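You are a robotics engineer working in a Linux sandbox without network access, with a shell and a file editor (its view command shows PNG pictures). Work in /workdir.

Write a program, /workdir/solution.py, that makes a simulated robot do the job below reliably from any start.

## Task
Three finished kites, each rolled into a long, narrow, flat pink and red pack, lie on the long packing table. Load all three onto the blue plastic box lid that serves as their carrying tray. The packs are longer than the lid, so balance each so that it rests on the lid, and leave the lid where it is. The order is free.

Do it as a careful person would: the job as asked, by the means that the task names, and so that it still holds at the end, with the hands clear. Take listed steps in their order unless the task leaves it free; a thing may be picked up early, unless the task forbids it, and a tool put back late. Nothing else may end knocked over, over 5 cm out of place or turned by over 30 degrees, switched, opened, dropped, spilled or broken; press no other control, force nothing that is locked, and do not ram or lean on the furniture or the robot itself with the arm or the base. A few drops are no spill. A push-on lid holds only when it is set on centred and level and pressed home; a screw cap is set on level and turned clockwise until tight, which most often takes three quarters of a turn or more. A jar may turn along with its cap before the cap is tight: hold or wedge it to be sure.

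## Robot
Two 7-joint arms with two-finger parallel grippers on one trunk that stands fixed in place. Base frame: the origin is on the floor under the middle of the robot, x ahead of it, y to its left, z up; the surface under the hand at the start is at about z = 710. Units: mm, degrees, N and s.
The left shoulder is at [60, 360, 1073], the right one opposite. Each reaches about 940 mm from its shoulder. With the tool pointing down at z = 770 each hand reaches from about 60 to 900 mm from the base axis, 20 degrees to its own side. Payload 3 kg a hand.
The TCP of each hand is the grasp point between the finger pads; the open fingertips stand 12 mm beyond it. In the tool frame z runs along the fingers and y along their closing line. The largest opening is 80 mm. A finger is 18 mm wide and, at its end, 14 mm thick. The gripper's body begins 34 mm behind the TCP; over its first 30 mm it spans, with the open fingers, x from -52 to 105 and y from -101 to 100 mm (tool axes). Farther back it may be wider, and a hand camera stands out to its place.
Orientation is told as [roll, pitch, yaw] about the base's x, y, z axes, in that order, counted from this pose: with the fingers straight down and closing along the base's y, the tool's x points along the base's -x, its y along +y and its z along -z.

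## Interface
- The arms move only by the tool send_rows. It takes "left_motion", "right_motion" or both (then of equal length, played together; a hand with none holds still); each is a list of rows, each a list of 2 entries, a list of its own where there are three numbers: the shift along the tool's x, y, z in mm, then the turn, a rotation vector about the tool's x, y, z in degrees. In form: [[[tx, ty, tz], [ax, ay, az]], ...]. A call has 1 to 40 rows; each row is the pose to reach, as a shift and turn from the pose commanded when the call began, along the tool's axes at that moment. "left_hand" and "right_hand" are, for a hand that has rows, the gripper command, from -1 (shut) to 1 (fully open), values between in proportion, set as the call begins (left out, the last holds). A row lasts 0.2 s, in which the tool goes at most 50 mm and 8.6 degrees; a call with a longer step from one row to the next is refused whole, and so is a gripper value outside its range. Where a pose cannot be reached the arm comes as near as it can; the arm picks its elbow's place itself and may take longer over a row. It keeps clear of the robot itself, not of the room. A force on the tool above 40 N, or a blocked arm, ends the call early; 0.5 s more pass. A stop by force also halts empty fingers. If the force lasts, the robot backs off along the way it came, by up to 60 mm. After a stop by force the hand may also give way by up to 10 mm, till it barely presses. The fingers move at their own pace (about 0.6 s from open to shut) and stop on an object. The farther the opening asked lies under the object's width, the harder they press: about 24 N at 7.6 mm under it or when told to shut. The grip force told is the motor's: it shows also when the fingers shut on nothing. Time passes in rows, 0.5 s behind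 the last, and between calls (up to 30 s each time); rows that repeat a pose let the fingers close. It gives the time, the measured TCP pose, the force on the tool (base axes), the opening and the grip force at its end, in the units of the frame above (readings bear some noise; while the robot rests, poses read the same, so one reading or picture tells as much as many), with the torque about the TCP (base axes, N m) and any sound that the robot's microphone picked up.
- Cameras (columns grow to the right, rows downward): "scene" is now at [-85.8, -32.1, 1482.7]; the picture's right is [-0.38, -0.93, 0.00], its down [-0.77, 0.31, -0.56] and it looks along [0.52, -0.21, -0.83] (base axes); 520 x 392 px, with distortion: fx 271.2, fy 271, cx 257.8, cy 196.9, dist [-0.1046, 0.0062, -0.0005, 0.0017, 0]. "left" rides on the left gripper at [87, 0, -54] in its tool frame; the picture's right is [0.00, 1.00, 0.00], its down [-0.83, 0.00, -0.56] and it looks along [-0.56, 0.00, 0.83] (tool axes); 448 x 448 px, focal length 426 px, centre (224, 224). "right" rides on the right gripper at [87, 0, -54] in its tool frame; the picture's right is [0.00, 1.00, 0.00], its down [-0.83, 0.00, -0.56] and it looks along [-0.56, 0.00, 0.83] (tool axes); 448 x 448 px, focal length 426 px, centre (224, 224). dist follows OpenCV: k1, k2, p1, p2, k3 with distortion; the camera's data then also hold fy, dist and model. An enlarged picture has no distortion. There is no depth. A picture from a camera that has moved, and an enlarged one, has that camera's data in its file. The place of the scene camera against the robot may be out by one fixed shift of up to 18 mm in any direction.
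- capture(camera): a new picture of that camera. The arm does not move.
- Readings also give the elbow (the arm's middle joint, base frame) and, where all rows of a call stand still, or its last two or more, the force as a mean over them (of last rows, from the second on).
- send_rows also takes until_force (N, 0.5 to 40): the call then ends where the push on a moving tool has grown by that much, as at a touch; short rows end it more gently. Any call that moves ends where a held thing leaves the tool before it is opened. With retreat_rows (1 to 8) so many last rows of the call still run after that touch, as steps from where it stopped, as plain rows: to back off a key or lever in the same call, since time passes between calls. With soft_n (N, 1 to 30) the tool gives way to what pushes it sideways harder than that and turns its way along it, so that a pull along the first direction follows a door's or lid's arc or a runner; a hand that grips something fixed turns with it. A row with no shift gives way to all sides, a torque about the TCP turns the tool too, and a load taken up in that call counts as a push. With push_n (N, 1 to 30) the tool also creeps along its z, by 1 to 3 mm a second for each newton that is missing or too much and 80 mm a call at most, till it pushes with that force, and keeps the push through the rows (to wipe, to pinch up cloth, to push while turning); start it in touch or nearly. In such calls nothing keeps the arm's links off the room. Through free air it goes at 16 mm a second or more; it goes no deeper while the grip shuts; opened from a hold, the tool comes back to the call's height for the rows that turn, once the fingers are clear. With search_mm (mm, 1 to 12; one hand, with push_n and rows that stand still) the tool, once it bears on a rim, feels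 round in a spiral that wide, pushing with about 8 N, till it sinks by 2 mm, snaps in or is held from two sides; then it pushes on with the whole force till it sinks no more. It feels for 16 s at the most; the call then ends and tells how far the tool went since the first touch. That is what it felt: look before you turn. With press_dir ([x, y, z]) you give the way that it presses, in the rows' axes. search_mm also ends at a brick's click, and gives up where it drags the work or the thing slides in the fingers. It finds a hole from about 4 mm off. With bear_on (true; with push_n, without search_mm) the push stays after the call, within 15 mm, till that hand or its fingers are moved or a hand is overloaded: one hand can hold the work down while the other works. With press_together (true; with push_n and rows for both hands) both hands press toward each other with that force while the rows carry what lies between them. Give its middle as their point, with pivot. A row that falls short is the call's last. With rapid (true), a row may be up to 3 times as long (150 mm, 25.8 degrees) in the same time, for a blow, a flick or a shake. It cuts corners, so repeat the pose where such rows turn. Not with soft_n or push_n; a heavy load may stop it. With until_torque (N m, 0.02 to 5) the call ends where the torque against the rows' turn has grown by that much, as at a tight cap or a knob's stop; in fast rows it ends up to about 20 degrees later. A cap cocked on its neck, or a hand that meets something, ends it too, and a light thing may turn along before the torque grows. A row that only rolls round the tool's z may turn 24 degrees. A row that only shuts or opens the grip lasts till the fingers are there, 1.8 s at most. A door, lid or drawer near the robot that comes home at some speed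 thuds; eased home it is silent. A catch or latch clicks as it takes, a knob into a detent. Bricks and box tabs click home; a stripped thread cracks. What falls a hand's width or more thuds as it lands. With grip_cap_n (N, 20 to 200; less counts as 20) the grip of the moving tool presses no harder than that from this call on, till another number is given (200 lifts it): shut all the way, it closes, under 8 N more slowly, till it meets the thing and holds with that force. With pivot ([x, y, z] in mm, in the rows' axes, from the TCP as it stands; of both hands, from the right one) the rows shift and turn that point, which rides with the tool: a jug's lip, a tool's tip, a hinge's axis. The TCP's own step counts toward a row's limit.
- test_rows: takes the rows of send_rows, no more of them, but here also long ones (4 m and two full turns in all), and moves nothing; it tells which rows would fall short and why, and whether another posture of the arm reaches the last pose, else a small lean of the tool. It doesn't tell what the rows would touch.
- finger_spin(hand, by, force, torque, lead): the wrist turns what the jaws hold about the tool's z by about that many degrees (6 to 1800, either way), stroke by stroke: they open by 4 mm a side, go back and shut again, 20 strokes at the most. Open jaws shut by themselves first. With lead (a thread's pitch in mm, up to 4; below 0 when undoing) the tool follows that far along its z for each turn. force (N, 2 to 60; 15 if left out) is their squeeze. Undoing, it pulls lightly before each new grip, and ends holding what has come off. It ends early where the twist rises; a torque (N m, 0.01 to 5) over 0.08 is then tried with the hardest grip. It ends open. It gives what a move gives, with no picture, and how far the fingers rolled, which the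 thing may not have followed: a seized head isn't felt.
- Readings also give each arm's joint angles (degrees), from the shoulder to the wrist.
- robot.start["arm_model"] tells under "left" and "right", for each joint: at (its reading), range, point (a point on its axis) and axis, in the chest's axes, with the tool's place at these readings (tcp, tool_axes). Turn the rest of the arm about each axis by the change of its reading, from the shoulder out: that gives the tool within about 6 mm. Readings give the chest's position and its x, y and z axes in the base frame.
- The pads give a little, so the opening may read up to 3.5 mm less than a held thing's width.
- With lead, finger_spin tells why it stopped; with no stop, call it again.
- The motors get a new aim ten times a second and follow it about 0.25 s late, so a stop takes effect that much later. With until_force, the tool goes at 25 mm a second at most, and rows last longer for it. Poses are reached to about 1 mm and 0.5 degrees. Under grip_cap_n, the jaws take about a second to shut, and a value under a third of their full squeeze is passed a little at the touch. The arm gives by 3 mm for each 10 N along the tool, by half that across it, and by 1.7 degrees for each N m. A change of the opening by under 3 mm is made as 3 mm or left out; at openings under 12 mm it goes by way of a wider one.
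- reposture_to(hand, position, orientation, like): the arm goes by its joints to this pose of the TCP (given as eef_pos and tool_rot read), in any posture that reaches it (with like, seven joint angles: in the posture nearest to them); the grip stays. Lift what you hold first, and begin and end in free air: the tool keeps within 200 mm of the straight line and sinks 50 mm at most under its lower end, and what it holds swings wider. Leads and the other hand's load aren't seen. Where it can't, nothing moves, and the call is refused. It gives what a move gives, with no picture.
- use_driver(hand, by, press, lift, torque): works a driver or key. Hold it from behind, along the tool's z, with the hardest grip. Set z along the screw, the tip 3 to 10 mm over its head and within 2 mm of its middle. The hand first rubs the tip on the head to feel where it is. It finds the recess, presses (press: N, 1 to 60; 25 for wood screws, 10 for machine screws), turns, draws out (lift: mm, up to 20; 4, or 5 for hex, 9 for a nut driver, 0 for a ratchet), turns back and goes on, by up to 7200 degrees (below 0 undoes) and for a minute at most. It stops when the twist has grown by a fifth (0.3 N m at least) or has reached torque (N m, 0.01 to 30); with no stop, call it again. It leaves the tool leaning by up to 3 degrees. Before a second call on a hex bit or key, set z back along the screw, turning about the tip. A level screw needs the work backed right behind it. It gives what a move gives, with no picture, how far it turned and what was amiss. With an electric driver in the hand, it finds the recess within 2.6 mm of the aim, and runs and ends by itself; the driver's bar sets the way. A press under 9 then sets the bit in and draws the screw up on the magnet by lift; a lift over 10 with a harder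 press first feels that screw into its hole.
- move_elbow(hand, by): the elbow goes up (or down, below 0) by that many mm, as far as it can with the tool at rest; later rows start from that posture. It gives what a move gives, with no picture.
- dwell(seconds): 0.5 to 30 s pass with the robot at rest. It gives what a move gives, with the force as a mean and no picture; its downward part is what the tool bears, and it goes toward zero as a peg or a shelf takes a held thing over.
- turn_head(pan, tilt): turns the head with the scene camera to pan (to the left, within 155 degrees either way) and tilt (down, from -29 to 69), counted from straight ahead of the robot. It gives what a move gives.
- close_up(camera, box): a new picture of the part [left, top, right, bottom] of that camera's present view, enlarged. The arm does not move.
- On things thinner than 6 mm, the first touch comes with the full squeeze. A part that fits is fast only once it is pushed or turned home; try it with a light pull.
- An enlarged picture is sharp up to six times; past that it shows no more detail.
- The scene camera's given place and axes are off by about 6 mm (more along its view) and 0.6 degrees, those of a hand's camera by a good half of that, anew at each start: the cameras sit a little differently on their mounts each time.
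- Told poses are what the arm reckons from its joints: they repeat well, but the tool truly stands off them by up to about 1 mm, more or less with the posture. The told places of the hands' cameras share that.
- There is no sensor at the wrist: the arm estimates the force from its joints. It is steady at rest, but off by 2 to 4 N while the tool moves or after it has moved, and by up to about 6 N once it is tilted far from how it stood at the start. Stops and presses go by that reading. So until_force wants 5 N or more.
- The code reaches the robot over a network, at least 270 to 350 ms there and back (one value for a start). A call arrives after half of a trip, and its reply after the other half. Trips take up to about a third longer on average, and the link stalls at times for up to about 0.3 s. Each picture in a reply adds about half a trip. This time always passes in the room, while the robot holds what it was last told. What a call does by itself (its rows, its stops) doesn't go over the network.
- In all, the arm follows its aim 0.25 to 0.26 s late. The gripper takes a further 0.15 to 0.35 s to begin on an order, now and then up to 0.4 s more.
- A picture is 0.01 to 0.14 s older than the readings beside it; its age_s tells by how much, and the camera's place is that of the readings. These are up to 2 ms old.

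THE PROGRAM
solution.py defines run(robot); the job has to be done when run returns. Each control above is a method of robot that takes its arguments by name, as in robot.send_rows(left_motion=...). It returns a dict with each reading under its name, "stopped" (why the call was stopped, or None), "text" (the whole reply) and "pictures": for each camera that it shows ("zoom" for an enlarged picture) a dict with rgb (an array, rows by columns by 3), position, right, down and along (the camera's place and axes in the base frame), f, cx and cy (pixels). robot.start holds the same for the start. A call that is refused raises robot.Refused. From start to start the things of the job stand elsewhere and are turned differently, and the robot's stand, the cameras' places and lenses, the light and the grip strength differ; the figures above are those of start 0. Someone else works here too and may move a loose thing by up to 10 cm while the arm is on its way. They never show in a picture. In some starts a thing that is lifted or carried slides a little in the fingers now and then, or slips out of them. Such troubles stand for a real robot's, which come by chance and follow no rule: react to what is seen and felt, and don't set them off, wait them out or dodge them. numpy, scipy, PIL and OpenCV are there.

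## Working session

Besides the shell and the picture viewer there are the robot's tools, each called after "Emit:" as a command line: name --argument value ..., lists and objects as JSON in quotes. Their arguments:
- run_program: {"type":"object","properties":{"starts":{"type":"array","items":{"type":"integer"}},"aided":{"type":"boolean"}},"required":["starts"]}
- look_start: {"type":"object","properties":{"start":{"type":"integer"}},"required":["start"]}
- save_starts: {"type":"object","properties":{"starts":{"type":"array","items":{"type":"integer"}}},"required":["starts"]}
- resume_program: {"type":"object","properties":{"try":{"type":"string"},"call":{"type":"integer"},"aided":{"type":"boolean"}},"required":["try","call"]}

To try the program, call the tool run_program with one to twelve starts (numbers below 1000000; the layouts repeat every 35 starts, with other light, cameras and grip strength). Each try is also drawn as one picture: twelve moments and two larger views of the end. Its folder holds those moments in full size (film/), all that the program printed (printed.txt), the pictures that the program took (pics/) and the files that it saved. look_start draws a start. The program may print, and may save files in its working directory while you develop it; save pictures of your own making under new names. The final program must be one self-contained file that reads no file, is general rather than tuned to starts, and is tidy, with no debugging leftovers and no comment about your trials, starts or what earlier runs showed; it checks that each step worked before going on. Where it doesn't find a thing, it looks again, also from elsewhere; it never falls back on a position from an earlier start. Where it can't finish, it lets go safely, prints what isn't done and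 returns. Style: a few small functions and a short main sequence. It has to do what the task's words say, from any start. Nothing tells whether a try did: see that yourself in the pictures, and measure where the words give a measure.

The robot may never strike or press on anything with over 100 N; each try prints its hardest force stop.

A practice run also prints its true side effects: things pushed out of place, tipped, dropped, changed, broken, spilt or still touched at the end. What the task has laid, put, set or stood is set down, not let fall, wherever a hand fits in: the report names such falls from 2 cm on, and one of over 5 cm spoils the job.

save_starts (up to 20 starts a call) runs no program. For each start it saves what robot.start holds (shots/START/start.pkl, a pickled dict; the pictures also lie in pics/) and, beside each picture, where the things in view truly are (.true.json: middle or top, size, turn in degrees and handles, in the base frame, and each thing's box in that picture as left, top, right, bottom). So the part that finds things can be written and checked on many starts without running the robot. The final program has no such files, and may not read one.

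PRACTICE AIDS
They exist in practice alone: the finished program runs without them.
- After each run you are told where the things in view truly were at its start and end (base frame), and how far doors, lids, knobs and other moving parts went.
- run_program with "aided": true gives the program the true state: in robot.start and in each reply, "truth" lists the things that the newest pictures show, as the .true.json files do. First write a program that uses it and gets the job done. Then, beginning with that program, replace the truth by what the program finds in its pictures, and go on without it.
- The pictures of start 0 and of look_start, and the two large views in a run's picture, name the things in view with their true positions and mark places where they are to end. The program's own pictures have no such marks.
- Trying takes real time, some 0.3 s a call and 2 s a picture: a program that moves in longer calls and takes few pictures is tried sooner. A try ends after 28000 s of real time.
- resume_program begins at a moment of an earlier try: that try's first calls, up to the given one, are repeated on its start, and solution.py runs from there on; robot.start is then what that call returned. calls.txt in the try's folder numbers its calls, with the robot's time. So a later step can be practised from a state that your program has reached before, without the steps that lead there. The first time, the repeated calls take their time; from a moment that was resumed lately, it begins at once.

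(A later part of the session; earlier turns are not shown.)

Emit:
run_program --starts '[105,106,107,108,109,110,111,112,113,114,115,116]'

```text
start 105: the program ran to its end; ended at 277 s after 111 calls; force stops 0; side effects: none; picture: runs/013_start105/film.png
truly, at the start (base frame, mm): packed kite middle [650.0, 20.0, 714.0], turned 90.0 degrees; box lid middle [507.0, -431.0, 722.0], turned 78.0 degrees; packed kite middle [650.0, 120.0, 714.0], turned 90.0 degrees; packed kite middle [653.0, 221.0, 714.0], turned 90.0 degrees; wide taped tail middle [449.0, 305.0, 710.0], its own corners [[587.0, 262.0, 710.0], [593.0, 308.0, 710.0], [311.0, 348.0, 710.0], [305.0, 302.0, 710.0]], 100% lying open; taped tail middle [425.0, 363.0, 710.0], its own corners [[545.0, 440.0, 710.0], [533.0, 457.0, 710.0], [304.0, 286.0, 710.0], [317.0, 269.0, 710.0]], 100% lying open; taped tail middle [422.0, 388.0, 710.0], its own corners [[509.0, 273.0, 710.0], [354.0, 513.0, 710.0], [336.0, 502.0, 710.0], [491.0, 262.0, 710.0]], 100% lying open; curled ribbon middle [493.0, 440.0, 715.0], its own corners [[587.0, 452.0, 732.0], [559.0, 484.0, 716.0], [387.0, 416.0, 713.0], [391.0, 395.0, 710.0]], 100% lying open; pack of seal bags middle [645.0, 416.0, 716.0], turned 133.0 degrees; curled ribbon middle [468.0, 448.0, 714.0], its own corners [[506.0, 375.0, 712.0], [483.0, 514.0, 724.0], [454.0, 526.0, 711.0], [442.0, 407.0, 711.0]], 100% lying open; curled ribbon middle [529.0, 448.0, 710.0], its own corners [[473.0, 361.0, 710.0], [598.0, 529.0, 710.0], [495.0, 437.0, 710.0], [454.0, 371.0, 710.0]], 100% lying open; curled ribbon middle [629.0, 443.0, 723.0], its own corners [[651.0, 397.0, 722.0], [660.0, 457.0, 726.0], [587.0, 486.0, 721.0], [626.0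, 401.0, 724.0]], 100% lying open; curled ribbon middle [480.0, 460.0, 710.0], its own corners [[485.0, 435.0, 710.0], [572.0, 532.0, 710.0], [369.0, 444.0, 710.0], [366.0, 423.0, 710.0]], 100% lying open; curled ribbon middle [604.0, 471.0, 719.0], its own corners [[572.0, 375.0, 710.0], [672.0, 550.0, 713.0], [585.0, 476.0, 722.0], [552.0, 379.0, 710.0]], 100% lying open; curled ribbon middle [466.0, 479.0, 710.0], its own corners [[430.0, 379.0, 711.0], [539.0, 559.0, 710.0], [448.0, 483.0, 710.0], [410.0, 385.0, 711.0]], 100% lying open; curled ribbon middle [459.0, 495.0, 711.0], its own corners [[436.0, 388.0, 710.0], [537.0, 586.0, 711.0], [427.0, 485.0, 710.0], [416.0, 383.0, 713.0]], 100% lying open
truly, at the end (base frame, mm): packed kite middle [596.0, -451.0, 737.0], turned 168.0 degrees; box lid middle [507.0, -431.0, 722.0], turned 78.0 degrees; packed kite middle [514.0, -434.0, 737.0], turned 169.0 degrees; packed kite middle [436.0, -421.0, 737.0], turned 170.0 degrees
Done: all three packs lie balanced on the lid.

start 106: the program ran to its end; ended at 232 s after 87 calls; force stops 0; side effects: none; picture: runs/013_start106/film.png
truly, at the start (base frame, mm): packed kite middle [849.0, 53.0, 714.0], turned 89.0 degrees; box lid middle [665.0, -244.0, 722.0], turned 52.0 degrees; packed kite middle [700.0, 170.0, 714.0], turned 90.0 degrees; packed kite middle [703.0, 271.0, 714.0], turned 90.0 degrees; wide taped tail middle [499.0, 355.0, 710.0], its own corners [[637.0, 312.0, 710.0], [643.0, 358.0, 710.0], [361.0, 398.0, 710.0], [355.0, 352.0, 710.0]], 100% lying open; taped tail middle [475.0, 413.0, 710.0], its own corners [[595.0, 490.0, 710.0], [582.0, 507.0, 710.0], [354.0, 336.0, 710.0], [367.0, 319.0, 710.0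]], 100% lying open; taped tail middle [472.0, 438.0, 710.0], its own corners [[559.0, 323.0, 710.0], [404.0, 563.0, 710.0], [386.0, 552.0, 710.0], [541.0, 312.0, 710.0]], 100% lying open; curled ribbon middle [543.0, 490.0, 715.0], its own corners [[637.0, 502.0, 732.0], [609.0, 534.0, 716.0], [437.0, 466.0, 713.0], [441.0, 445.0, 710.0]], 100% lying open; curled ribbon middle [518.0, 498.0, 714.0], its own corners [[556.0, 425.0, 712.0], [533.0, 564.0, 724.0], [504.0, 576.0, 711.0], [492.0, 457.0, 711.0]], 100% lying open; curled ribbon middle [579.0, 498.0, 710.0], its own corners [[523.0, 411.0, 710.0], [648.0, 579.0, 710.0], [545.0, 487.0, 710.0], [504.0, 421.0, 710.0]], 100% lying open; curled ribbon middle [529.0, 510.0, 710.0], its own corners [[535.0, 485.0, 710.0], [622.0, 582.0, 710.0], [419.0, 494.0, 710.0], [416.0, 473.0, 710.0]], 100% lying open; pack of seal bags middle [695.0, 466.0, 716.0], turned 133.0 degrees; curled ribbon middle [679.0, 493.0, 723.0], its own corners [[701.0, 447.0, 722.0], [710.0, 507.0, 726.0], [637.0, 536.0, 721.0], [676.0, 451.0, 724.0]], 100% lying open; curled ribbon middle [516.0, 529.0, 710.0], its own corners [[480.0, 429.0, 711.0], [588.0, 609.0, 710.0], [498.0, 533.0, 710.0], [460.0, 435.0, 711.0]], 100% lying open; curled ribbon middle [654.0, 521.0, 719.0], its own corners [[622.0, 425.0, 710.0], [722.0, 600.0, 713.0], [635.0, 526.0, 722.0], [602.0, 429.0, 710.0]], 100% lying open; curled ribbon middle [509.0, 545.0, 711.0], its own corners [[486.0, 438.0, 710.0], [587.0, 636.0, 711.0], [477.0, 535.0, 710.0], [466.0, 433.0, 713.0]], 100% lying open
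truly, at the end (base frame, mm): packed kite middle [738.0, -290.0, 737.0], turned 143.0 degrees; box lid middle [665.0, -244.0, 722.0], turned 52.0 degrees; packed kite middle [677.0, -238.0, 737.0], turned 143.0 degrees; packed kite middle [606.0, -189.0, 737.0], turned 142.0 degrees
Done: all three packs lie balanced on the lid.

start 107: the program ran to its end; ended at 213 s after 81 calls; force stops 0; side effects: none; picture: runs/013_start107/film.png
truly, at the start (base frame, mm): packed kite middle [789.0, 20.0, 714.0], turned 92.0 degrees; box lid middle [830.0, -304.0, 722.0], turned 33.0 degrees; packed kite middle [695.0, 144.0, 714.0], turned 90.0 degrees; packed kite middle [703.0, 221.0, 714.0], turned 90.0 degrees; wide taped tail middle [499.0, 305.0, 710.0], its own corners [[637.0, 262.0, 710.0], [643.0, 307.0, 710.0], [361.0, 348.0, 710.0], [355.0, 302.0, 710.0]], 100% lying open; taped tail middle [475.0, 363.0, 710.0], its own corners [[595.0, 440.0, 710.0], [583.0, 457.0, 710.0], [354.0, 286.0, 710.0], [367.0, 269.0, 710.0]], 100% lying open; taped tail middle [473.0, 387.0, 710.0], its own corners [[559.0, 273.0, 710.0], [404.0, 513.0, 710.0], [387.0, 502.0, 710.0], [541.0, 261.0, 710.0]], 100% lying open; curled ribbon middle [543.0, 440.0, 715.0], its own corners [[637.0, 452.0, 732.0], [609.0, 484.0, 716.0], [437.0, 416.0, 713.0], [441.0, 395.0, 710.0]], 100% lying open; curled ribbon middle [519.0, 448.0, 714.0], its own corners [[556.0, 375.0, 712.0], [533.0, 514.0, 724.0], [504.0, 526.0, 711.0], [492.0, 407.0, 711.0]], 100% lying open; curled ribbon middle [530.0, 460.0, 710.0], its own corners [[535.0, 435.0, 710.0], [623.0, 532.0, 710.0], [419.0, 444.0, 710.0], [417.0, 423.0, 710.0]], 100% lying open; curled ribbon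 middle [579.0, 448.0, 710.0], its own corners [[523.0, 361.0, 710.0], [648.0, 529.0, 710.0], [545.0, 437.0, 710.0], [504.0, 371.0, 710.0]], 100% lying open; curled ribbon middle [517.0, 479.0, 710.0], its own corners [[480.0, 379.0, 711.0], [589.0, 558.0, 710.0], [498.0, 483.0, 710.0], [460.0, 385.0, 711.0]], 100% lying open; curled ribbon middle [509.0, 495.0, 711.0], its own corners [[486.0, 388.0, 710.0], [588.0, 586.0, 711.0], [477.0, 484.0, 710.0], [466.0, 383.0, 713.0]], 100% lying open; curled ribbon middle [511.0, 496.0, 711.0], its own corners [[592.0, 405.0, 710.0], [512.0, 531.0, 711.0], [416.0, 569.0, 710.0], [553.0, 421.0, 711.0]], 100% lying open; pack of seal bags middle [696.0, 416.0, 716.0], turned 133.0 degrees; curled ribbon middle [680.0, 443.0, 723.0], its own corners [[701.0, 396.0, 722.0], [711.0, 457.0, 726.0], [637.0, 486.0, 721.0], [676.0, 401.0, 724.0]], 100% lying open
truly, at the end (base frame, mm): packed kite middle [886.0, -358.0, 737.0], turned 124.0 degrees; box lid middle [830.0, -304.0, 722.0], turned 33.0 degrees; packed kite middle [840.0, -289.0, 737.0], turned 124.0 degrees; packed kite middle [795.0, -221.0, 737.0], turned 124.0 degrees
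Done: all three packs lie balanced on the lid.

start 108: the program ran to its end; ended at 156 s after 57 calls; force stops 0; side effects: none; picture: runs/013_start108/film.png
truly, at the start (base frame, mm): packed kite middle [650.0, 20.0, 714.0], turned 90.0 degrees; box lid middle [887.0, -211.0, 722.0], turned 174.0 degrees; packed kite middle [650.0, 120.0, 714.0], turned 90.0 degrees; packed kite middle [653.0, 221.0, 714.0], turned 90.0 degrees; wide taped tail middle [449.0, 305.0, 710.0], its own corners [[587.0, 262.0, 710.0], [593.0, 308.0, 710.0], [311.0, 348.0, 710.0], [305.0, 302.0, 710.0]], 100% lying open; taped tail middle [425.0, 363.0, 710.0], its own corners [[545.0, 440.0, 710.0], [533.0, 457.0, 710.0], [304.0, 286.0, 710.0], [317.0, 269.0, 710.0]], 100% lying open; taped tail middle [422.0, 388.0, 710.0], its own corners [[509.0, 273.0, 710.0], [354.0, 513.0, 710.0], [336.0, 502.0, 710.0], [491.0, 262.0, 710.0]], 100% lying open; curled ribbon middle [493.0, 440.0, 715.0], its own corners [[587.0, 452.0, 732.0], [559.0, 484.0, 716.0], [387.0, 416.0, 713.0], [391.0, 395.0, 710.0]], 100% lying open; curled ribbon middle [468.0, 448.0, 714.0], its own corners [[506.0, 375.0, 712.0], [483.0, 514.0, 724.0], [454.0, 526.0, 711.0], [442.0, 407.0, 711.0]], 100% lying open; curled ribbon middle [529.0, 448.0, 710.0], its own corners [[473.0, 361.0, 710.0], [598.0, 529.0, 710.0], [495.0, 437.0, 710.0], [454.0, 371.0, 710.0]], 100% lying open; curled ribbon middle [480.0, 460.0, 710.0], its own corners [[485.0, 435.0, 710.0], [572.0, 532.0, 710.0], [369.0, 444.0, 710.0], [366.0, 423.0, 710.0]], 100% lying open; pack of seal bags middle [645.0, 416.0, 716.0], turned 133.0 degrees; curled ribbon middle [629.0, 443.0, 723.0], its own corners [[651.0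, 397.0, 722.0], [660.0, 457.0, 726.0], [587.0, 486.0, 721.0], [626.0, 401.0, 724.0]], 100% lying open; curled ribbon middle [466.0, 479.0, 710.0], its own corners [[430.0, 379.0, 711.0], [539.0, 559.0, 710.0], [448.0, 483.0, 710.0], [410.0, 385.0, 711.0]], 100% lying open; curled ribbon middle [604.0, 471.0, 719.0], its own corners [[572.0, 375.0, 710.0], [672.0, 550.0, 713.0], [585.0, 476.0, 722.0], [552.0, 379.0, 710.0]], 100% lying open; curled ribbon middle [459.0, 495.0, 711.0], its own corners [[436.0, 388.0, 710.0], [537.0, 586.0, 711.0], [427.0, 485.0, 710.0], [416.0, 383.0, 713.0]], 100% lying open
truly, at the end (base frame, mm): packed kite middle [881.0, -292.0, 737.0], turned 84.0 degrees; box lid middle [887.0, -211.0, 722.0], turned 174.0 degrees; packed kite middle [888.0, -212.0, 737.0], turned 84.0 degrees; packed kite middle [896.0, -126.0, 737.0], turned 84.0 degrees
Done: all three packs lie balanced on the lid.

start 109: the program ran to its end; ended at 303 s after 115 calls; force stops 0; side effects: none; picture: runs/013_start109/film.png
truly, at the start (base frame, mm): packed kite middle [650.0, 70.0, 714.0], turned 90.0 degrees; box lid middle [884.0, -204.0, 722.0], turned 101.0 degrees; packed kite middle [643.0, 189.0, 714.0], turned 87.0 degrees; packed kite middle [653.0, 271.0, 714.0], turned 90.0 degrees; wide taped tail middle [449.0, 355.0, 710.0], its own corners [[587.0, 312.0, 710.0], [593.0, 357.0, 710.0], [311.0, 398.0, 710.0], [305.0, 352.0, 710.0]], 100% lying open; taped tail middle [425.0, 413.0, 710.0], its own corners [[545.0, 490.0, 710.0], [533.0, 507.0, 710.0], [304.0, 336.0, 710.0], [317.0, 319.0, 710.0]], 100% lying open; taped tail middle [423.0, 437.0, 710.0], its own corners [[509.0, 323.0, 710.0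], [354.0, 563.0, 710.0], [337.0, 552.0, 710.0], [491.0, 311.0, 710.0]], 100% lying open; curled ribbon middle [493.0, 490.0, 715.0], its own corners [[587.0, 502.0, 732.0], [559.0, 534.0, 716.0], [387.0, 466.0, 713.0], [391.0, 445.0, 710.0]], 100% lying open; curled ribbon middle [469.0, 498.0, 714.0], its own corners [[506.0, 425.0, 712.0], [483.0, 564.0, 724.0], [454.0, 576.0, 711.0], [442.0, 457.0, 711.0]], 100% lying open; curled ribbon middle [529.0, 498.0, 710.0], its own corners [[473.0, 411.0, 710.0], [598.0, 579.0, 710.0], [495.0, 487.0, 710.0], [454.0, 421.0, 710.0]], 100% lying open; curled ribbon middle [480.0, 510.0, 710.0], its own corners [[485.0, 485.0, 710.0], [573.0, 582.0, 710.0], [369.0, 494.0, 710.0], [367.0, 473.0, 710.0]], 100% lying open; pack of seal bags middle [646.0, 466.0, 716.0], turned 133.0 degrees; curled ribbon middle [467.0, 529.0, 710.0], its own corners [[430.0, 429.0, 711.0], [539.0, 608.0, 710.0], [448.0, 533.0, 710.0], [410.0, 435.0, 711.0]], 100% lying open; curled ribbon middle [630.0, 493.0, 723.0], its own corners [[651.0, 446.0, 722.0], [661.0, 507.0, 726.0], [587.0, 536.0, 721.0], [626.0, 451.0, 724.0]], 100% lying open; curled ribbon middle [604.0, 521.0, 719.0], its own corners [[573.0, 425.0, 710.0], [672.0, 600.0, 713.0], [585.0, 526.0, 722.0], [552.0, 429.0, 710.0]], 100% lying open; curled ribbon middle [459.0, 545.0, 711.0], its own corners [[436.0, 438.0, 710.0], [538.0, 636.0, 711.0], [427.0, 534.0, 710.0], [416.0, 433.0, 713.0]], 100% lying open
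truly, at the end (base frame, mm): packed kite middle [909.0, -281.0, 737.0], turned 101.0 degrees; box lid middle [884.0, -204.0, 722.0], turned 101.0 degrees; packed kite middle [897.0, -203.0, 737.0], turned 100.0 degrees; packed kite middle [883.0, -120.0, 737.0], turned 101.0 degrees
Done: all three packs lie balanced on the lid.

start 110: the program ran to its end; ended at 290 s after 119 calls; force stops 0; side effects: none; picture: runs/013_start110/film.png
truly, at the start (base frame, mm): packed kite middle [715.0, 60.0, 714.0], turned 90.0 degrees; box lid middle [609.0, -259.0, 722.0], turned 46.0 degrees; packed kite middle [700.0, 170.0, 714.0], turned 90.0 degrees; packed kite middle [703.0, 271.0, 714.0], turned 90.0 degrees; wide taped tail middle [499.0, 355.0, 710.0], its own corners [[637.0, 312.0, 710.0], [643.0, 358.0, 710.0], [361.0, 398.0, 710.0], [355.0, 352.0, 710.0]], 100% lying open; taped tail middle [475.0, 413.0, 710.0], its own corners [[595.0, 490.0, 710.0], [582.0, 507.0, 710.0], [354.0, 336.0, 710.0], [367.0, 319.0, 710.0]], 100% lying open; taped tail middle [472.0, 438.0, 710.0], its own corners [[559.0, 323.0, 710.0], [404.0, 563.0, 710.0], [386.0, 552.0, 710.0], [541.0, 312.0, 710.0]], 100% lying open; curled ribbon middle [543.0, 490.0, 715.0], its own corners [[637.0, 502.0, 732.0], [609.0, 534.0, 716.0], [437.0, 466.0, 713.0], [441.0, 445.0, 710.0]], 100% lying open; curled ribbon middle [518.0, 498.0, 714.0], its own corners [[556.0, 425.0, 712.0], [533.0, 564.0, 724.0], [504.0, 576.0, 711.0], [492.0, 457.0, 711.0]], 100% lying open; curled ribbon middle [579.0, 498.0, 710.0], its own corners [[523.0, 411.0, 710.0], [648.0, 579.0, 710.0], [545.0, 487.0, 710.0], [504.0, 421.0, 710.0]], 100% lying open; curled ribbon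 middle [529.0, 510.0, 710.0], its own corners [[535.0, 485.0, 710.0], [622.0, 582.0, 710.0], [419.0, 494.0, 710.0], [416.0, 473.0, 710.0]], 100% lying open; curled ribbon middle [516.0, 529.0, 710.0], its own corners [[480.0, 429.0, 711.0], [588.0, 609.0, 710.0], [498.0, 533.0, 710.0], [460.0, 435.0, 711.0]], 100% lying open; curled ribbon middle [679.0, 493.0, 723.0], its own corners [[701.0, 447.0, 722.0], [710.0, 507.0, 726.0], [637.0, 536.0, 721.0], [676.0, 451.0, 724.0]], 100% lying open; pack of seal bags middle [695.0, 466.0, 716.0], turned 133.0 degrees; curled ribbon middle [654.0, 521.0, 719.0], its own corners [[622.0, 425.0, 710.0], [722.0, 600.0, 713.0], [635.0, 526.0, 722.0], [602.0, 429.0, 710.0]], 100% lying open; curled ribbon middle [509.0, 545.0, 711.0], its own corners [[486.0, 438.0, 710.0], [587.0, 636.0, 711.0], [477.0, 535.0, 710.0], [466.0, 433.0, 713.0]], 100% lying open
truly, at the end (base frame, mm): packed kite middle [671.0, -311.0, 737.0], turned 134.0 degrees; box lid middle [612.0, -262.0, 722.0], turned 46.0 degrees; packed kite middle [618.0, -252.0, 737.0], turned 135.0 degrees; packed kite middle [554.0, -195.0, 737.0], turned 136.0 degrees
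Done: all three packs lie balanced on the lid.

start 111: the program ran to its end; ended at 186 s after 71 calls; force stops 0; side effects: none; picture: runs/013_start111/film.png
truly, at the start (base frame, mm): packed kite middle [600.0, 20.0, 714.0], turned 90.0 degrees; box lid middle [455.0, -415.0, 722.0], turned -121.0 degrees; packed kite middle [600.0, 120.0, 714.0], turned 90.0 degrees; packed kite middle [603.0, 221.0, 714.0], turned 90.0 degrees; pack of seal bags middle [595.0, 416.0, 716.0], turned 133.0 degrees; curled ribbon middle [579.0, 443.0, 723.0], its own corners [[601.0, 397.0, 722.0], [610.0, 457.0, 726.0], [537.0, 486.0, 721.0], [576.0, 401.0, 724.0]], 100% lying open; wide rainbow ribbon middle [732.0, 424.0, 713.0], its own corners [[770.0, 269.0, 712.0], [731.0, 586.0, 710.0], [698.0, 583.0, 710.0], [733.0, 283.0, 716.0]], 100% lying open; curled ribbon middle [554.0, 471.0, 719.0], its own corners [[522.0, 375.0, 710.0], [622.0, 550.0, 713.0], [535.0, 476.0, 722.0], [502.0, 379.0, 710.0]], 100% lying open; wide pack of sealing strips middle [817.0, 312.0, 713.0], its own corners [[950.0, 293.0, 711.0], [949.0, 339.0, 711.0], [684.0, 332.0, 711.0], [686.0, 286.0, 711.0]], 100% lying open; wide taped tail middle [399.0, 305.0, 710.0], its own corners [[537.0, 262.0, 710.0], [543.0, 308.0, 710.0], [261.0, 348.0, 710.0], [255.0, 302.0, 710.0]], 100% lying open; curled ribbon middle [479.0, 448.0, 710.0], its own corners [[423.0, 361.0, 710.0], [548.0, 529.0, 710.0], [445.0, 437.0, 710.0], [404.0, 371.0, 710.0]], 100% lying open; curled ribbon middle [443.0, 440.0, 715.0], its own corners [[537.0, 452.0, 732.0], [509.0, 484.0, 716.0], [337.0, 416.0, 713.0], [341.0, 395.0, 710.0]], 100% lying open; tape reel middle [873.0, 400.0, 774.0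], turned to 0.0 degrees (shut 0.0, open 360.0); taped tail middle [375.0, 363.0, 710.0], its own corners [[495.0, 440.0, 710.0], [483.0, 457.0, 710.0], [254.0, 286.0, 710.0], [267.0, 269.0, 710.0]], 100% lying open; curled ribbon middle [418.0, 448.0, 714.0], its own corners [[456.0, 375.0, 712.0], [433.0, 514.0, 724.0], [404.0, 526.0, 711.0], [392.0, 407.0, 711.0]], 100% lying open; curled ribbon middle [430.0, 460.0, 710.0], its own corners [[435.0, 435.0, 710.0], [522.0, 532.0, 710.0], [319.0, 444.0, 710.0], [316.0, 423.0, 710.0]], 100% lying open
truly, at the end (base frame, mm): packed kite middle [457.0, -413.0, 737.0], turned 150.0 degrees; box lid middle [455.0, -415.0, 722.0], turned -121.0 degrees; packed kite middle [530.0, -445.0, 737.0], turned 150.0 degrees; packed kite middle [390.0, -363.0, 737.0], turned 150.0 degrees
truly, parts that move: tape reel turns from 0 (shut) to 360 (open) degrees: 0 at the start, 0 to 0 on the way, 0 at the end
Done: all three packs lie balanced on the lid.

start 112: the program ran to its end; ended at 185 s after 72 calls; force stops 0; side effects: none; picture: runs/013_start112/film.png
truly, at the start (base frame, mm): packed kite middle [650.0, 20.0, 714.0], turned 90.0 degrees; box lid middle [745.0, -470.0, 722.0], turned 154.0 degrees; packed kite middle [664.0, 96.0, 714.0], turned 93.0 degrees; packed kite middle [653.0, 221.0, 714.0], turned 90.0 degrees; wide taped tail middle [449.0, 305.0, 710.0], its own corners [[587.0, 262.0, 710.0], [593.0, 308.0, 710.0], [311.0, 348.0, 710.0], [305.0, 302.0, 710.0]], 100% lying open; taped tail middle [425.0, 363.0, 710.0], its own corners [[545.0, 440.0, 710.0], [533.0, 457.0, 710.0], [304.0, 286.0, 710.0], [317.0, 269.0, 710.0]], 100% lying open; taped tail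 middle [422.0, 388.0, 710.0], its own corners [[509.0, 273.0, 710.0], [354.0, 513.0, 710.0], [336.0, 502.0, 710.0], [491.0, 262.0, 710.0]], 100% lying open; curled ribbon middle [493.0, 440.0, 715.0], its own corners [[587.0, 452.0, 732.0], [559.0, 484.0, 716.0], [387.0, 416.0, 713.0], [391.0, 395.0, 710.0]], 100% lying open; pack of seal bags middle [645.0, 416.0, 716.0], turned 133.0 degrees; curled ribbon middle [468.0, 448.0, 714.0], its own corners [[506.0, 375.0, 712.0], [483.0, 514.0, 724.0], [454.0, 526.0, 711.0], [442.0, 407.0, 711.0]], 100% lying open; curled ribbon middle [529.0, 448.0, 710.0], its own corners [[473.0, 361.0, 710.0], [598.0, 529.0, 710.0], [495.0, 437.0, 710.0], [454.0, 371.0, 710.0]], 100% lying open; curled ribbon middle [629.0, 443.0, 723.0], its own corners [[651.0, 397.0, 722.0], [660.0, 457.0, 726.0], [587.0, 486.0, 721.0], [626.0, 401.0, 724.0]], 100% lying open; curled ribbon middle [480.0, 460.0, 710.0], its own corners [[485.0, 435.0, 710.0], [572.0, 532.0, 710.0], [369.0, 444.0, 710.0], [366.0, 423.0, 710.0]], 100% lying open; curled ribbon middle [604.0, 471.0, 719.0], its own corners [[572.0, 375.0, 710.0], [672.0, 550.0, 713.0], [585.0, 476.0, 722.0], [552.0, 379.0, 710.0]], 100% lying open; curled ribbon middle [466.0, 479.0, 710.0], its own corners [[430.0, 379.0, 711.0], [539.0, 559.0, 710.0], [448.0, 483.0, 710.0], [410.0, 385.0, 711.0]], 100% lying open
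truly, at the end (base frame, mm): packed kite middle [717.0, -540.0, 737.0], turned 64.0 degrees; box lid middle [745.0, -470.0, 722.0], turned 154.0 degrees; packed kite middle [759.0, -469.0, 737.0], turned 64.0 degrees; packed kite middle [782.0, -391.0, 737.0], turned 63.0 degrees
truly, parts that move: tape reel turns from 0 (shut) to 360 (open) degrees: 0 at the start, 0 to 0 on the way, 0 at the end
Done: all three packs lie balanced on the lid.

start 113: the program ran to its end; ended at 231 s after 91 calls; force stops 0; side effects: none; picture: runs/013_start113/film.png
truly, at the start (base frame, mm): packed kite middle [776.0, -8.0, 714.0], turned -97.0 degrees; box lid middle [548.0, -422.0, 722.0], turned 159.0 degrees; packed kite middle [600.0, 120.0, 714.0], turned 90.0 degrees; packed kite middle [603.0, 221.0, 714.0], turned 90.0 degrees; wide pack of sealing strips middle [817.0, 312.0, 713.0], its own corners [[951.0, 292.0, 711.0], [949.0, 338.0, 711.0], [684.0, 332.0, 711.0], [686.0, 286.0, 711.0]], 100% lying open; pack of seal bags middle [596.0, 416.0, 716.0], turned 133.0 degrees; wide rainbow ribbon middle [732.0, 424.0, 713.0], its own corners [[770.0, 269.0, 712.0], [731.0, 585.0, 710.0], [698.0, 582.0, 710.0], [733.0, 282.0, 716.0]], 100% lying open; tape reel middle [873.0, 400.0, 774.0], turned to 0.0 degrees (shut 0.0, open 360.0); curled ribbon middle [580.0, 443.0, 723.0], its own corners [[601.0, 396.0, 722.0], [611.0, 457.0, 726.0], [537.0, 486.0, 721.0], [576.0, 401.0, 724.0]], 100% lying open; tape dispenser middle [892.0, 400.0, 749.0], turned 90.0 degrees; wide taped tail middle [399.0, 305.0, 710.0], its own corners [[537.0, 262.0, 710.0], [543.0, 307.0, 710.0], [261.0, 348.0, 710.0], [255.0, 302.0, 710.0]],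 100% lying open; curled ribbon middle [554.0, 471.0, 719.0], its own corners [[523.0, 375.0, 710.0], [622.0, 550.0, 713.0], [535.0, 476.0, 722.0], [502.0, 379.0, 710.0]], 100% lying open; narrow pack of sealing strips middle [821.0, 460.0, 713.0], its own corners [[1000.0, 445.0, 711.0], [1000.0, 471.0, 711.0], [642.0, 475.0, 711.0], [642.0, 449.0, 711.0]], 100% lying open; curled ribbon middle [479.0, 448.0, 710.0], its own corners [[423.0, 361.0, 710.0], [548.0, 529.0, 710.0], [445.0, 437.0, 710.0], [404.0, 371.0, 710.0]], 100% lying open; curled ribbon middle [443.0, 440.0, 715.0], its own corners [[537.0, 452.0, 732.0], [509.0, 484.0, 716.0], [337.0, 416.0, 713.0], [341.0, 395.0, 710.0]], 100% lying open; taped tail middle [375.0, 363.0, 710.0], its own corners [[495.0, 440.0, 710.0], [483.0, 457.0, 710.0], [254.0, 286.0, 710.0], [267.0, 269.0, 710.0]], 100% lying open
truly, at the end (base frame, mm): packed kite middle [546.0, -509.0, 737.0], turned -111.0 degrees; box lid middle [548.0, -422.0, 722.0], turned 159.0 degrees; packed kite middle [572.0, -432.0, 737.0], turned 69.0 degrees; packed kite middle [593.0, -357.0, 737.0], turned 69.0 degrees
truly, parts that move: tape reel turns from 0 (shut) to 360 (open) degrees: 0 at the start, 0 to 0 on the way, 0 at the end
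Done: all three packs lie balanced on the lid.

start 114: the program ran to its end; ended at 174 s after 69 calls; force stops 0; side effects: none; picture: runs/013_start114/film.png
truly, at the start (base frame, mm): packed kite middle [597.0, 70.0, 714.0], turned 87.0 degrees; box lid middle [509.0, -254.0, 722.0], turned 46.0 degrees; packed kite middle [761.0, 178.0, 714.0], turned -94.0 degrees; packed kite middle [703.0, 271.0, 714.0], turned 90.0 degrees; wide taped tail middle [499.0, 355.0, 710.0], its own corners [[637.0, 312.0, 710.0], [643.0, 358.0, 710.0], [361.0, 398.0, 710.0], [355.0, 352.0, 710.0]], 100% lying open; taped tail middle [475.0, 413.0, 710.0], its own corners [[595.0, 490.0, 710.0], [582.0, 507.0, 710.0], [354.0, 336.0, 710.0], [367.0, 319.0, 710.0]], 100% lying open; taped tail middle [472.0, 438.0, 710.0], its own corners [[559.0, 323.0, 710.0], [404.0, 563.0, 710.0], [386.0, 552.0, 710.0], [541.0, 312.0, 710.0]], 100% lying open; curled ribbon middle [518.0, 498.0, 714.0], its own corners [[556.0, 425.0, 712.0], [533.0, 564.0, 724.0], [504.0, 576.0, 711.0], [492.0, 457.0, 711.0]], 100% lying open; curled ribbon middle [543.0, 490.0, 715.0], its own corners [[637.0, 502.0, 732.0], [609.0, 534.0, 716.0], [437.0, 466.0, 713.0], [441.0, 445.0, 710.0]], 100% lying open; curled ribbon middle [529.0, 510.0, 710.0], its own corners [[535.0, 485.0, 710.0], [622.0, 582.0, 710.0], [419.0, 494.0, 710.0], [416.0, 473.0, 710.0]], 100% lying open; curled ribbon middle [579.0, 498.0, 710.0], its own corners [[523.0, 411.0, 710.0], [648.0, 579.0, 710.0], [545.0, 487.0, 710.0], [504.0, 421.0, 710.0]], 100% lying open; curled ribbon middle [516.0, 529.0, 710.0], its own corners [[480.0, 429.0, 711.0], [588.0, 609.0, 710.0], [498.0, 533.0, 710.0], [460.0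, 435.0, 711.0]], 100% lying open; printed film offcut middle [386.0, 541.0, 710.0], its own corners [[465.0, 456.0, 710.0], [461.0, 609.0, 710.0], [317.0, 699.0, 710.0], [346.0, 414.0, 710.0]], 100% lying open; curled ribbon middle [509.0, 545.0, 711.0], its own corners [[486.0, 438.0, 710.0], [587.0, 636.0, 711.0], [477.0, 535.0, 710.0], [466.0, 433.0, 713.0]], 100% lying open; curled ribbon middle [510.0, 546.0, 711.0], its own corners [[592.0, 456.0, 710.0], [512.0, 581.0, 711.0], [416.0, 619.0, 710.0], [553.0, 471.0, 711.0]], 100% lying open; curled ribbon middle [425.0, 559.0, 710.0], its own corners [[476.0, 483.0, 710.0], [445.0, 568.0, 710.0], [365.0, 629.0, 710.0], [456.0, 480.0, 711.0]], 100% lying open
truly, at the end (base frame, mm): packed kite middle [576.0, -300.0, 737.0], turned 136.0 degrees; box lid middle [509.0, -254.0, 722.0], turned 46.0 degrees; packed kite middle [518.0, -244.0, 737.0], turned -44.0 degrees; packed kite middle [456.0, -186.0, 737.0], turned 135.0 degrees
truly, parts that move: tape reel turns from 0 (shut) to 360 (open) degrees: 0 at the start, 0 to 0 on the way, 0 at the end
Done: all three packs lie balanced on the lid.

start 115: the program ran to its end; ended at 236 s after 91 calls; force stops 0; side effects: none; picture: runs/013_start115/film.png
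truly, at the start (base frame, mm): packed kite middle [826.0, 72.0, 714.0], turned -92.0 degrees; box lid middle [566.0, -225.0, 722.0], turned 80.0 degrees; packed kite middle [650.0, 170.0, 714.0], turned 90.0 degrees; packed kite middle [653.0, 271.0, 714.0], turned 90.0 degrees; wide taped tail middle [449.0, 355.0, 710.0], its own corners [[587.0, 312.0, 710.0], [593.0, 358.0, 710.0], [311.0, 398.0, 710.0], [305.0, 352.0, 710.0]], 100% lying open; taped tail middle [425.0, 413.0, 710.0], its own corners [[545.0, 490.0, 710.0], [532.0, 507.0, 710.0], [304.0, 336.0, 710.0], [317.0, 319.0, 710.0]], 100% lying open; taped tail middle [422.0, 438.0, 710.0], its own corners [[509.0, 323.0, 710.0], [354.0, 563.0, 710.0], [336.0, 552.0, 710.0], [491.0, 312.0, 710.0]], 100% lying open; pack of seal bags middle [645.0, 466.0, 716.0], turned 133.0 degrees; curled ribbon middle [493.0, 490.0, 715.0], its own corners [[587.0, 502.0, 732.0], [559.0, 534.0, 716.0], [387.0, 466.0, 713.0], [391.0, 445.0, 710.0]], 100% lying open; curled ribbon middle [629.0, 493.0, 723.0], its own corners [[651.0, 447.0, 722.0], [660.0, 507.0, 726.0], [587.0, 536.0, 721.0], [626.0, 451.0, 724.0]], 100% lying open; curled ribbon middle [529.0, 498.0, 710.0], its own corners [[473.0, 411.0, 710.0], [598.0, 579.0, 710.0], [495.0, 487.0, 710.0], [454.0, 421.0, 710.0]], 100% lying open; curled ribbon middle [468.0, 498.0, 714.0], its own corners [[506.0, 425.0, 712.0], [483.0, 564.0, 724.0], [454.0, 576.0, 711.0], [442.0, 457.0, 711.0]], 100% lying open; curled ribbon middle [479.0, 510.0, 710.0], its own corners [[485.0, 485.0, 710.0], [572.0, 582.0, 710.0], [369.0, 494.0, 710.0], [366.0, 473.0, 710.0]], 100% lying open; curled ribbon middle [604.0, 521.0, 719.0], its own corners [[572.0, 425.0, 710.0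], [672.0, 600.0, 713.0], [585.0, 526.0, 722.0], [552.0, 429.0, 710.0]], 100% lying open; curled ribbon middle [466.0, 529.0, 710.0], its own corners [[430.0, 429.0, 711.0], [538.0, 609.0, 710.0], [448.0, 533.0, 710.0], [410.0, 435.0, 711.0]], 100% lying open; curled ribbon middle [459.0, 545.0, 711.0], its own corners [[436.0, 438.0, 710.0], [537.0, 636.0, 711.0], [427.0, 535.0, 710.0], [416.0, 433.0, 713.0]], 100% lying open
truly, at the end (base frame, mm): packed kite middle [652.0, -250.0, 737.0], turned -10.0 degrees; box lid middle [566.0, -225.0, 722.0], turned 80.0 degrees; packed kite middle [568.0, -236.0, 737.0], turned 170.0 degrees; packed kite middle [489.0, -222.0, 737.0], turned 170.0 degrees
truly, parts that move: tape reel turns from 0 (shut) to 360 (open) degrees: 0 at the start, 0 to 0 on the way, 0 at the end
Done: all three packs lie balanced on the lid.

start 116: the program ran to its end; ended at 213 s after 84 calls; force stops 0; side effects: none; picture: runs/013_start116/film.png
truly, at the start (base frame, mm): packed kite middle [594.0, -41.0, 714.0], turned 85.0 degrees; box lid middle [585.0, -428.0, 722.0], turned -47.0 degrees; packed kite middle [593.0, 102.0, 714.0], turned 92.0 degrees; packed kite middle [653.0, 221.0, 714.0], turned 90.0 degrees; wide taped tail middle [449.0, 305.0, 710.0], its own corners [[587.0, 262.0, 710.0], [593.0, 308.0, 710.0], [311.0, 348.0, 710.0], [305.0, 302.0, 710.0]], 100% lying open; pack of seal bags middle [645.0, 416.0, 716.0], turned 133.0 degrees; taped tail middle [425.0, 363.0, 710.0], its own corners [[545.0, 440.0, 710.0], [533.0, 457.0, 710.0], [304.0, 286.0, 710.0], [317.0, 269.0, 710.0]], 100% lying open; curled ribbon middle [629.0, 443.0, 723.0], its own corners [[651.0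, 397.0, 722.0], [660.0, 457.0, 726.0], [587.0, 486.0, 721.0], [626.0, 401.0, 724.0]], 100% lying open; taped tail middle [422.0, 388.0, 710.0], its own corners [[509.0, 273.0, 710.0], [354.0, 513.0, 710.0], [336.0, 502.0, 710.0], [491.0, 262.0, 710.0]], 100% lying open; curled ribbon middle [493.0, 440.0, 715.0], its own corners [[587.0, 452.0, 732.0], [559.0, 484.0, 716.0], [387.0, 416.0, 713.0], [391.0, 395.0, 710.0]], 100% lying open; curled ribbon middle [529.0, 448.0, 710.0], its own corners [[473.0, 361.0, 710.0], [598.0, 529.0, 710.0], [495.0, 437.0, 710.0], [454.0, 371.0, 710.0]], 100% lying open; curled ribbon middle [604.0, 471.0, 719.0], its own corners [[572.0, 375.0, 710.0], [672.0, 550.0, 713.0], [585.0, 476.0, 722.0], [552.0, 379.0, 710.0]], 100% lying open; curled ribbon middle [468.0, 448.0, 714.0], its own corners [[506.0, 375.0, 712.0], [483.0, 514.0, 724.0], [454.0, 526.0, 711.0], [442.0, 407.0, 711.0]], 100% lying open; curled ribbon middle [480.0, 460.0, 710.0], its own corners [[485.0, 435.0, 710.0], [572.0, 532.0, 710.0], [369.0, 444.0, 710.0], [366.0, 423.0, 710.0]], 100% lying open; wide pack of sealing strips middle [867.0, 312.0, 713.0], its own corners [[1000.0, 293.0, 711.0], [999.0, 339.0, 711.0], [734.0, 332.0, 711.0], [736.0, 286.0, 711.0]], 100% lying open; wide rainbow ribbon middle [782.0, 424.0, 713.0], its own corners [[820.0, 269.0, 712.0], [781.0, 586.0, 710.0], [748.0, 583.0, 710.0], [783.0, 283.0, 716.0]], 100% lying open
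truly, at the end (base frame, mm): packed kite middle [532.0, -487.0, 737.0], turned 43.0 degrees; box lid middle [585.0, -428.0, 722.0], turned -47.0 degrees; packed kite middle [594.0, -432.0, 737.0], turned 43.0 degrees; packed kite middle [652.0, -376.0, 737.0], turned 43.0 degrees
Done: all three packs lie balanced on the lid.
```

View /workdir/runs/013_start110/film.png

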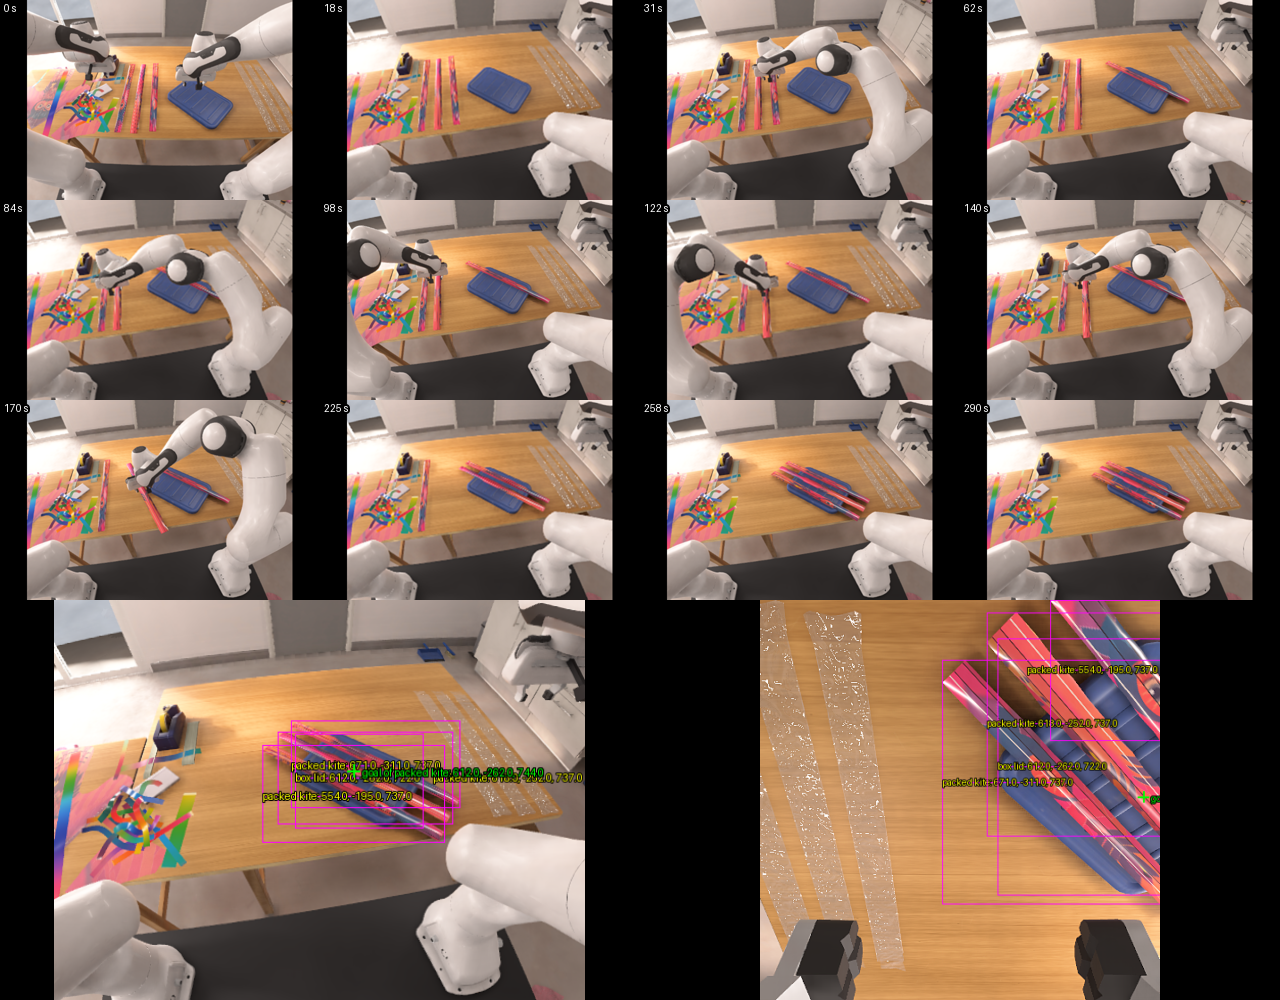

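View /workdir/runs/013_start109/film.png

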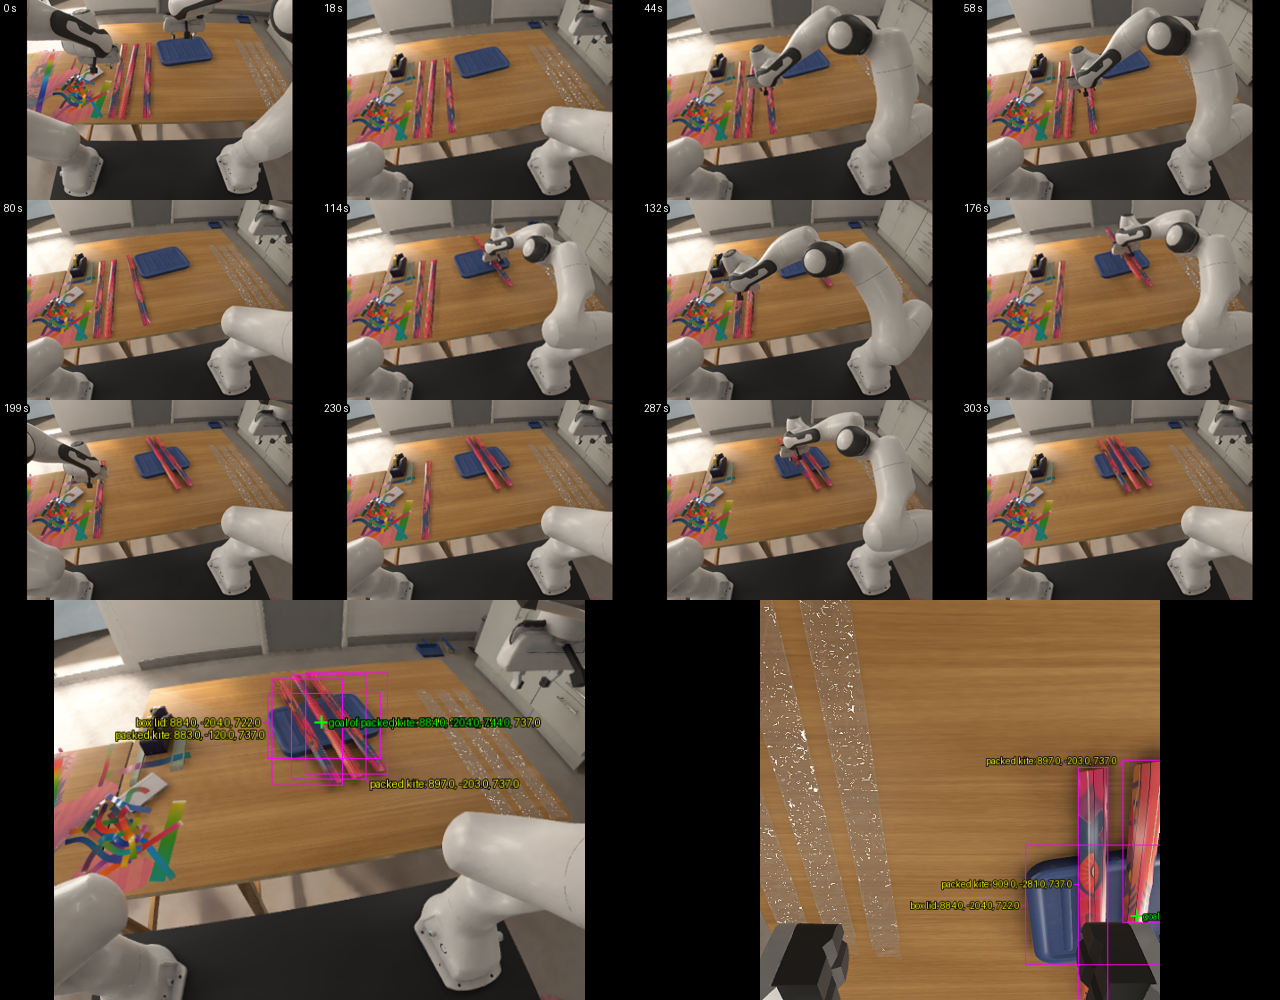

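```bash
cd /workdir && ls runs/013_start110 && cat runs/013_start110/calls.txt | cut -c1-200 | head -130
```

```text
calls.txt
film
film.png
pics
printed.txt
solution.py
1 2.4 s reposture_to
2 4.4 s reposture_to
3 5.8 s turn_head
4 6.1 s capture
5 12.1 s send_rows
6 12.4 s capture
7 14.5 s reposture_to
8 17.8 s send_rows
9 18.1 s capture
10 20.2 s reposture_to
11 20.5 s capture
12 21.6 s capture
13 30.5 s send_rows
14 30.8 s capture
15 31.3 s capture
16 33.7 s send_rows
17 38.1 s send_rows
18 40.4 s send_rows
19 43.0 s send_rows
20 48.2 s send_rows
21 48.5 s capture
22 51.2 s send_rows
23 55.0 s send_rows
24 56.8 s send_rows
25 59.4 s send_rows
26 62.2 s reposture_to
27 62.5 s capture
28 70.5 s send_rows
29 70.8 s capture
30 71.3 s capture
31 73.7 s send_rows
32 78.2 s send_rows
33 80.5 s send_rows
34 82.5 s send_rows
35 84.3 s send_rows
36 86.5 s send_rows
37 90.1 s reposture_to
38 90.4 s capture
39 97.8 s send_rows
40 98.1 s capture
41 98.7 s capture
42 100.9 s send_rows
43 105.4 s send_rows
44 107.7 s send_rows
45 110.1 s send_rows
46 112.1 s send_rows
47 112.4 s capture
48 114.7 s send_rows
49 121.6 s send_rows
50 123.4 s send_rows
51 125.2 s send_rows
52 128.0 s send_rows
53 130.9 s reposture_to
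54 131.2 s capture
55 139.8 s send_rows
56 140.1 s capture
57 140.6 s capture
58 143.0 s send_rows
59 147.4 s send_rows
60 149.8 s send_rows
61 152.2 s send_rows
62 154.9 s send_rows
63 156.7 s send_rows
64 158.9 s send_rows
65 161.9 s reposture_to
66 162.2 s capture
67 169.6 s send_rows
68 169.9 s capture
69 170.4 s capture
70 172.7 s send_rows
71 177.0 s send_rows
72 179.3 s send_rows
73 181.6 s send_rows
74 183.4 s send_rows
75 185.4 s send_rows
76 188.4 s reposture_to
77 188.7 s capture
78 196.0 s send_rows
79 196.3 s capture
80 196.9 s capture
81 199.3 s send_rows
82 203.4 s send_rows
83 205.2 s send_rows
84 207.8 s send_rows
85 211.8 s send_rows
86 212.1 s capture
87 214.8 s send_rows
88 218.0 s send_rows
89 219.9 s send_rows
90 222.5 s send_rows
91 225.0 s reposture_to
92 225.3 s capture
93 232.4 s send_rows
94 232.7 s capture
95 233.3 s capture
96 235.5 s send_rows
97 239.9 s send_rows
98 241.7 s send_rows
99 244.1 s send_rows
100 249.8 s send_rows
101 251.6 s send_rows
102 253.8 s send_rows
103 257.7 s reposture_to
104 258.0 s capture
105 264.7 s send_rows
106 265.0 s capture
107 265.6 s capture
108 267.6 s send_rows
109 271.4 s send_rows
110 273.2 s send_rows
111 275.2 s send_rows
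112 276.7 s send_rows
113 277.0 s capture
114 279.2 s send_rows
115 282.8 s send_rows
116 284.6 s send_rows
117 287.3 s send_rows
118 289.9 s reposture_to
119 290.2 s capture
```

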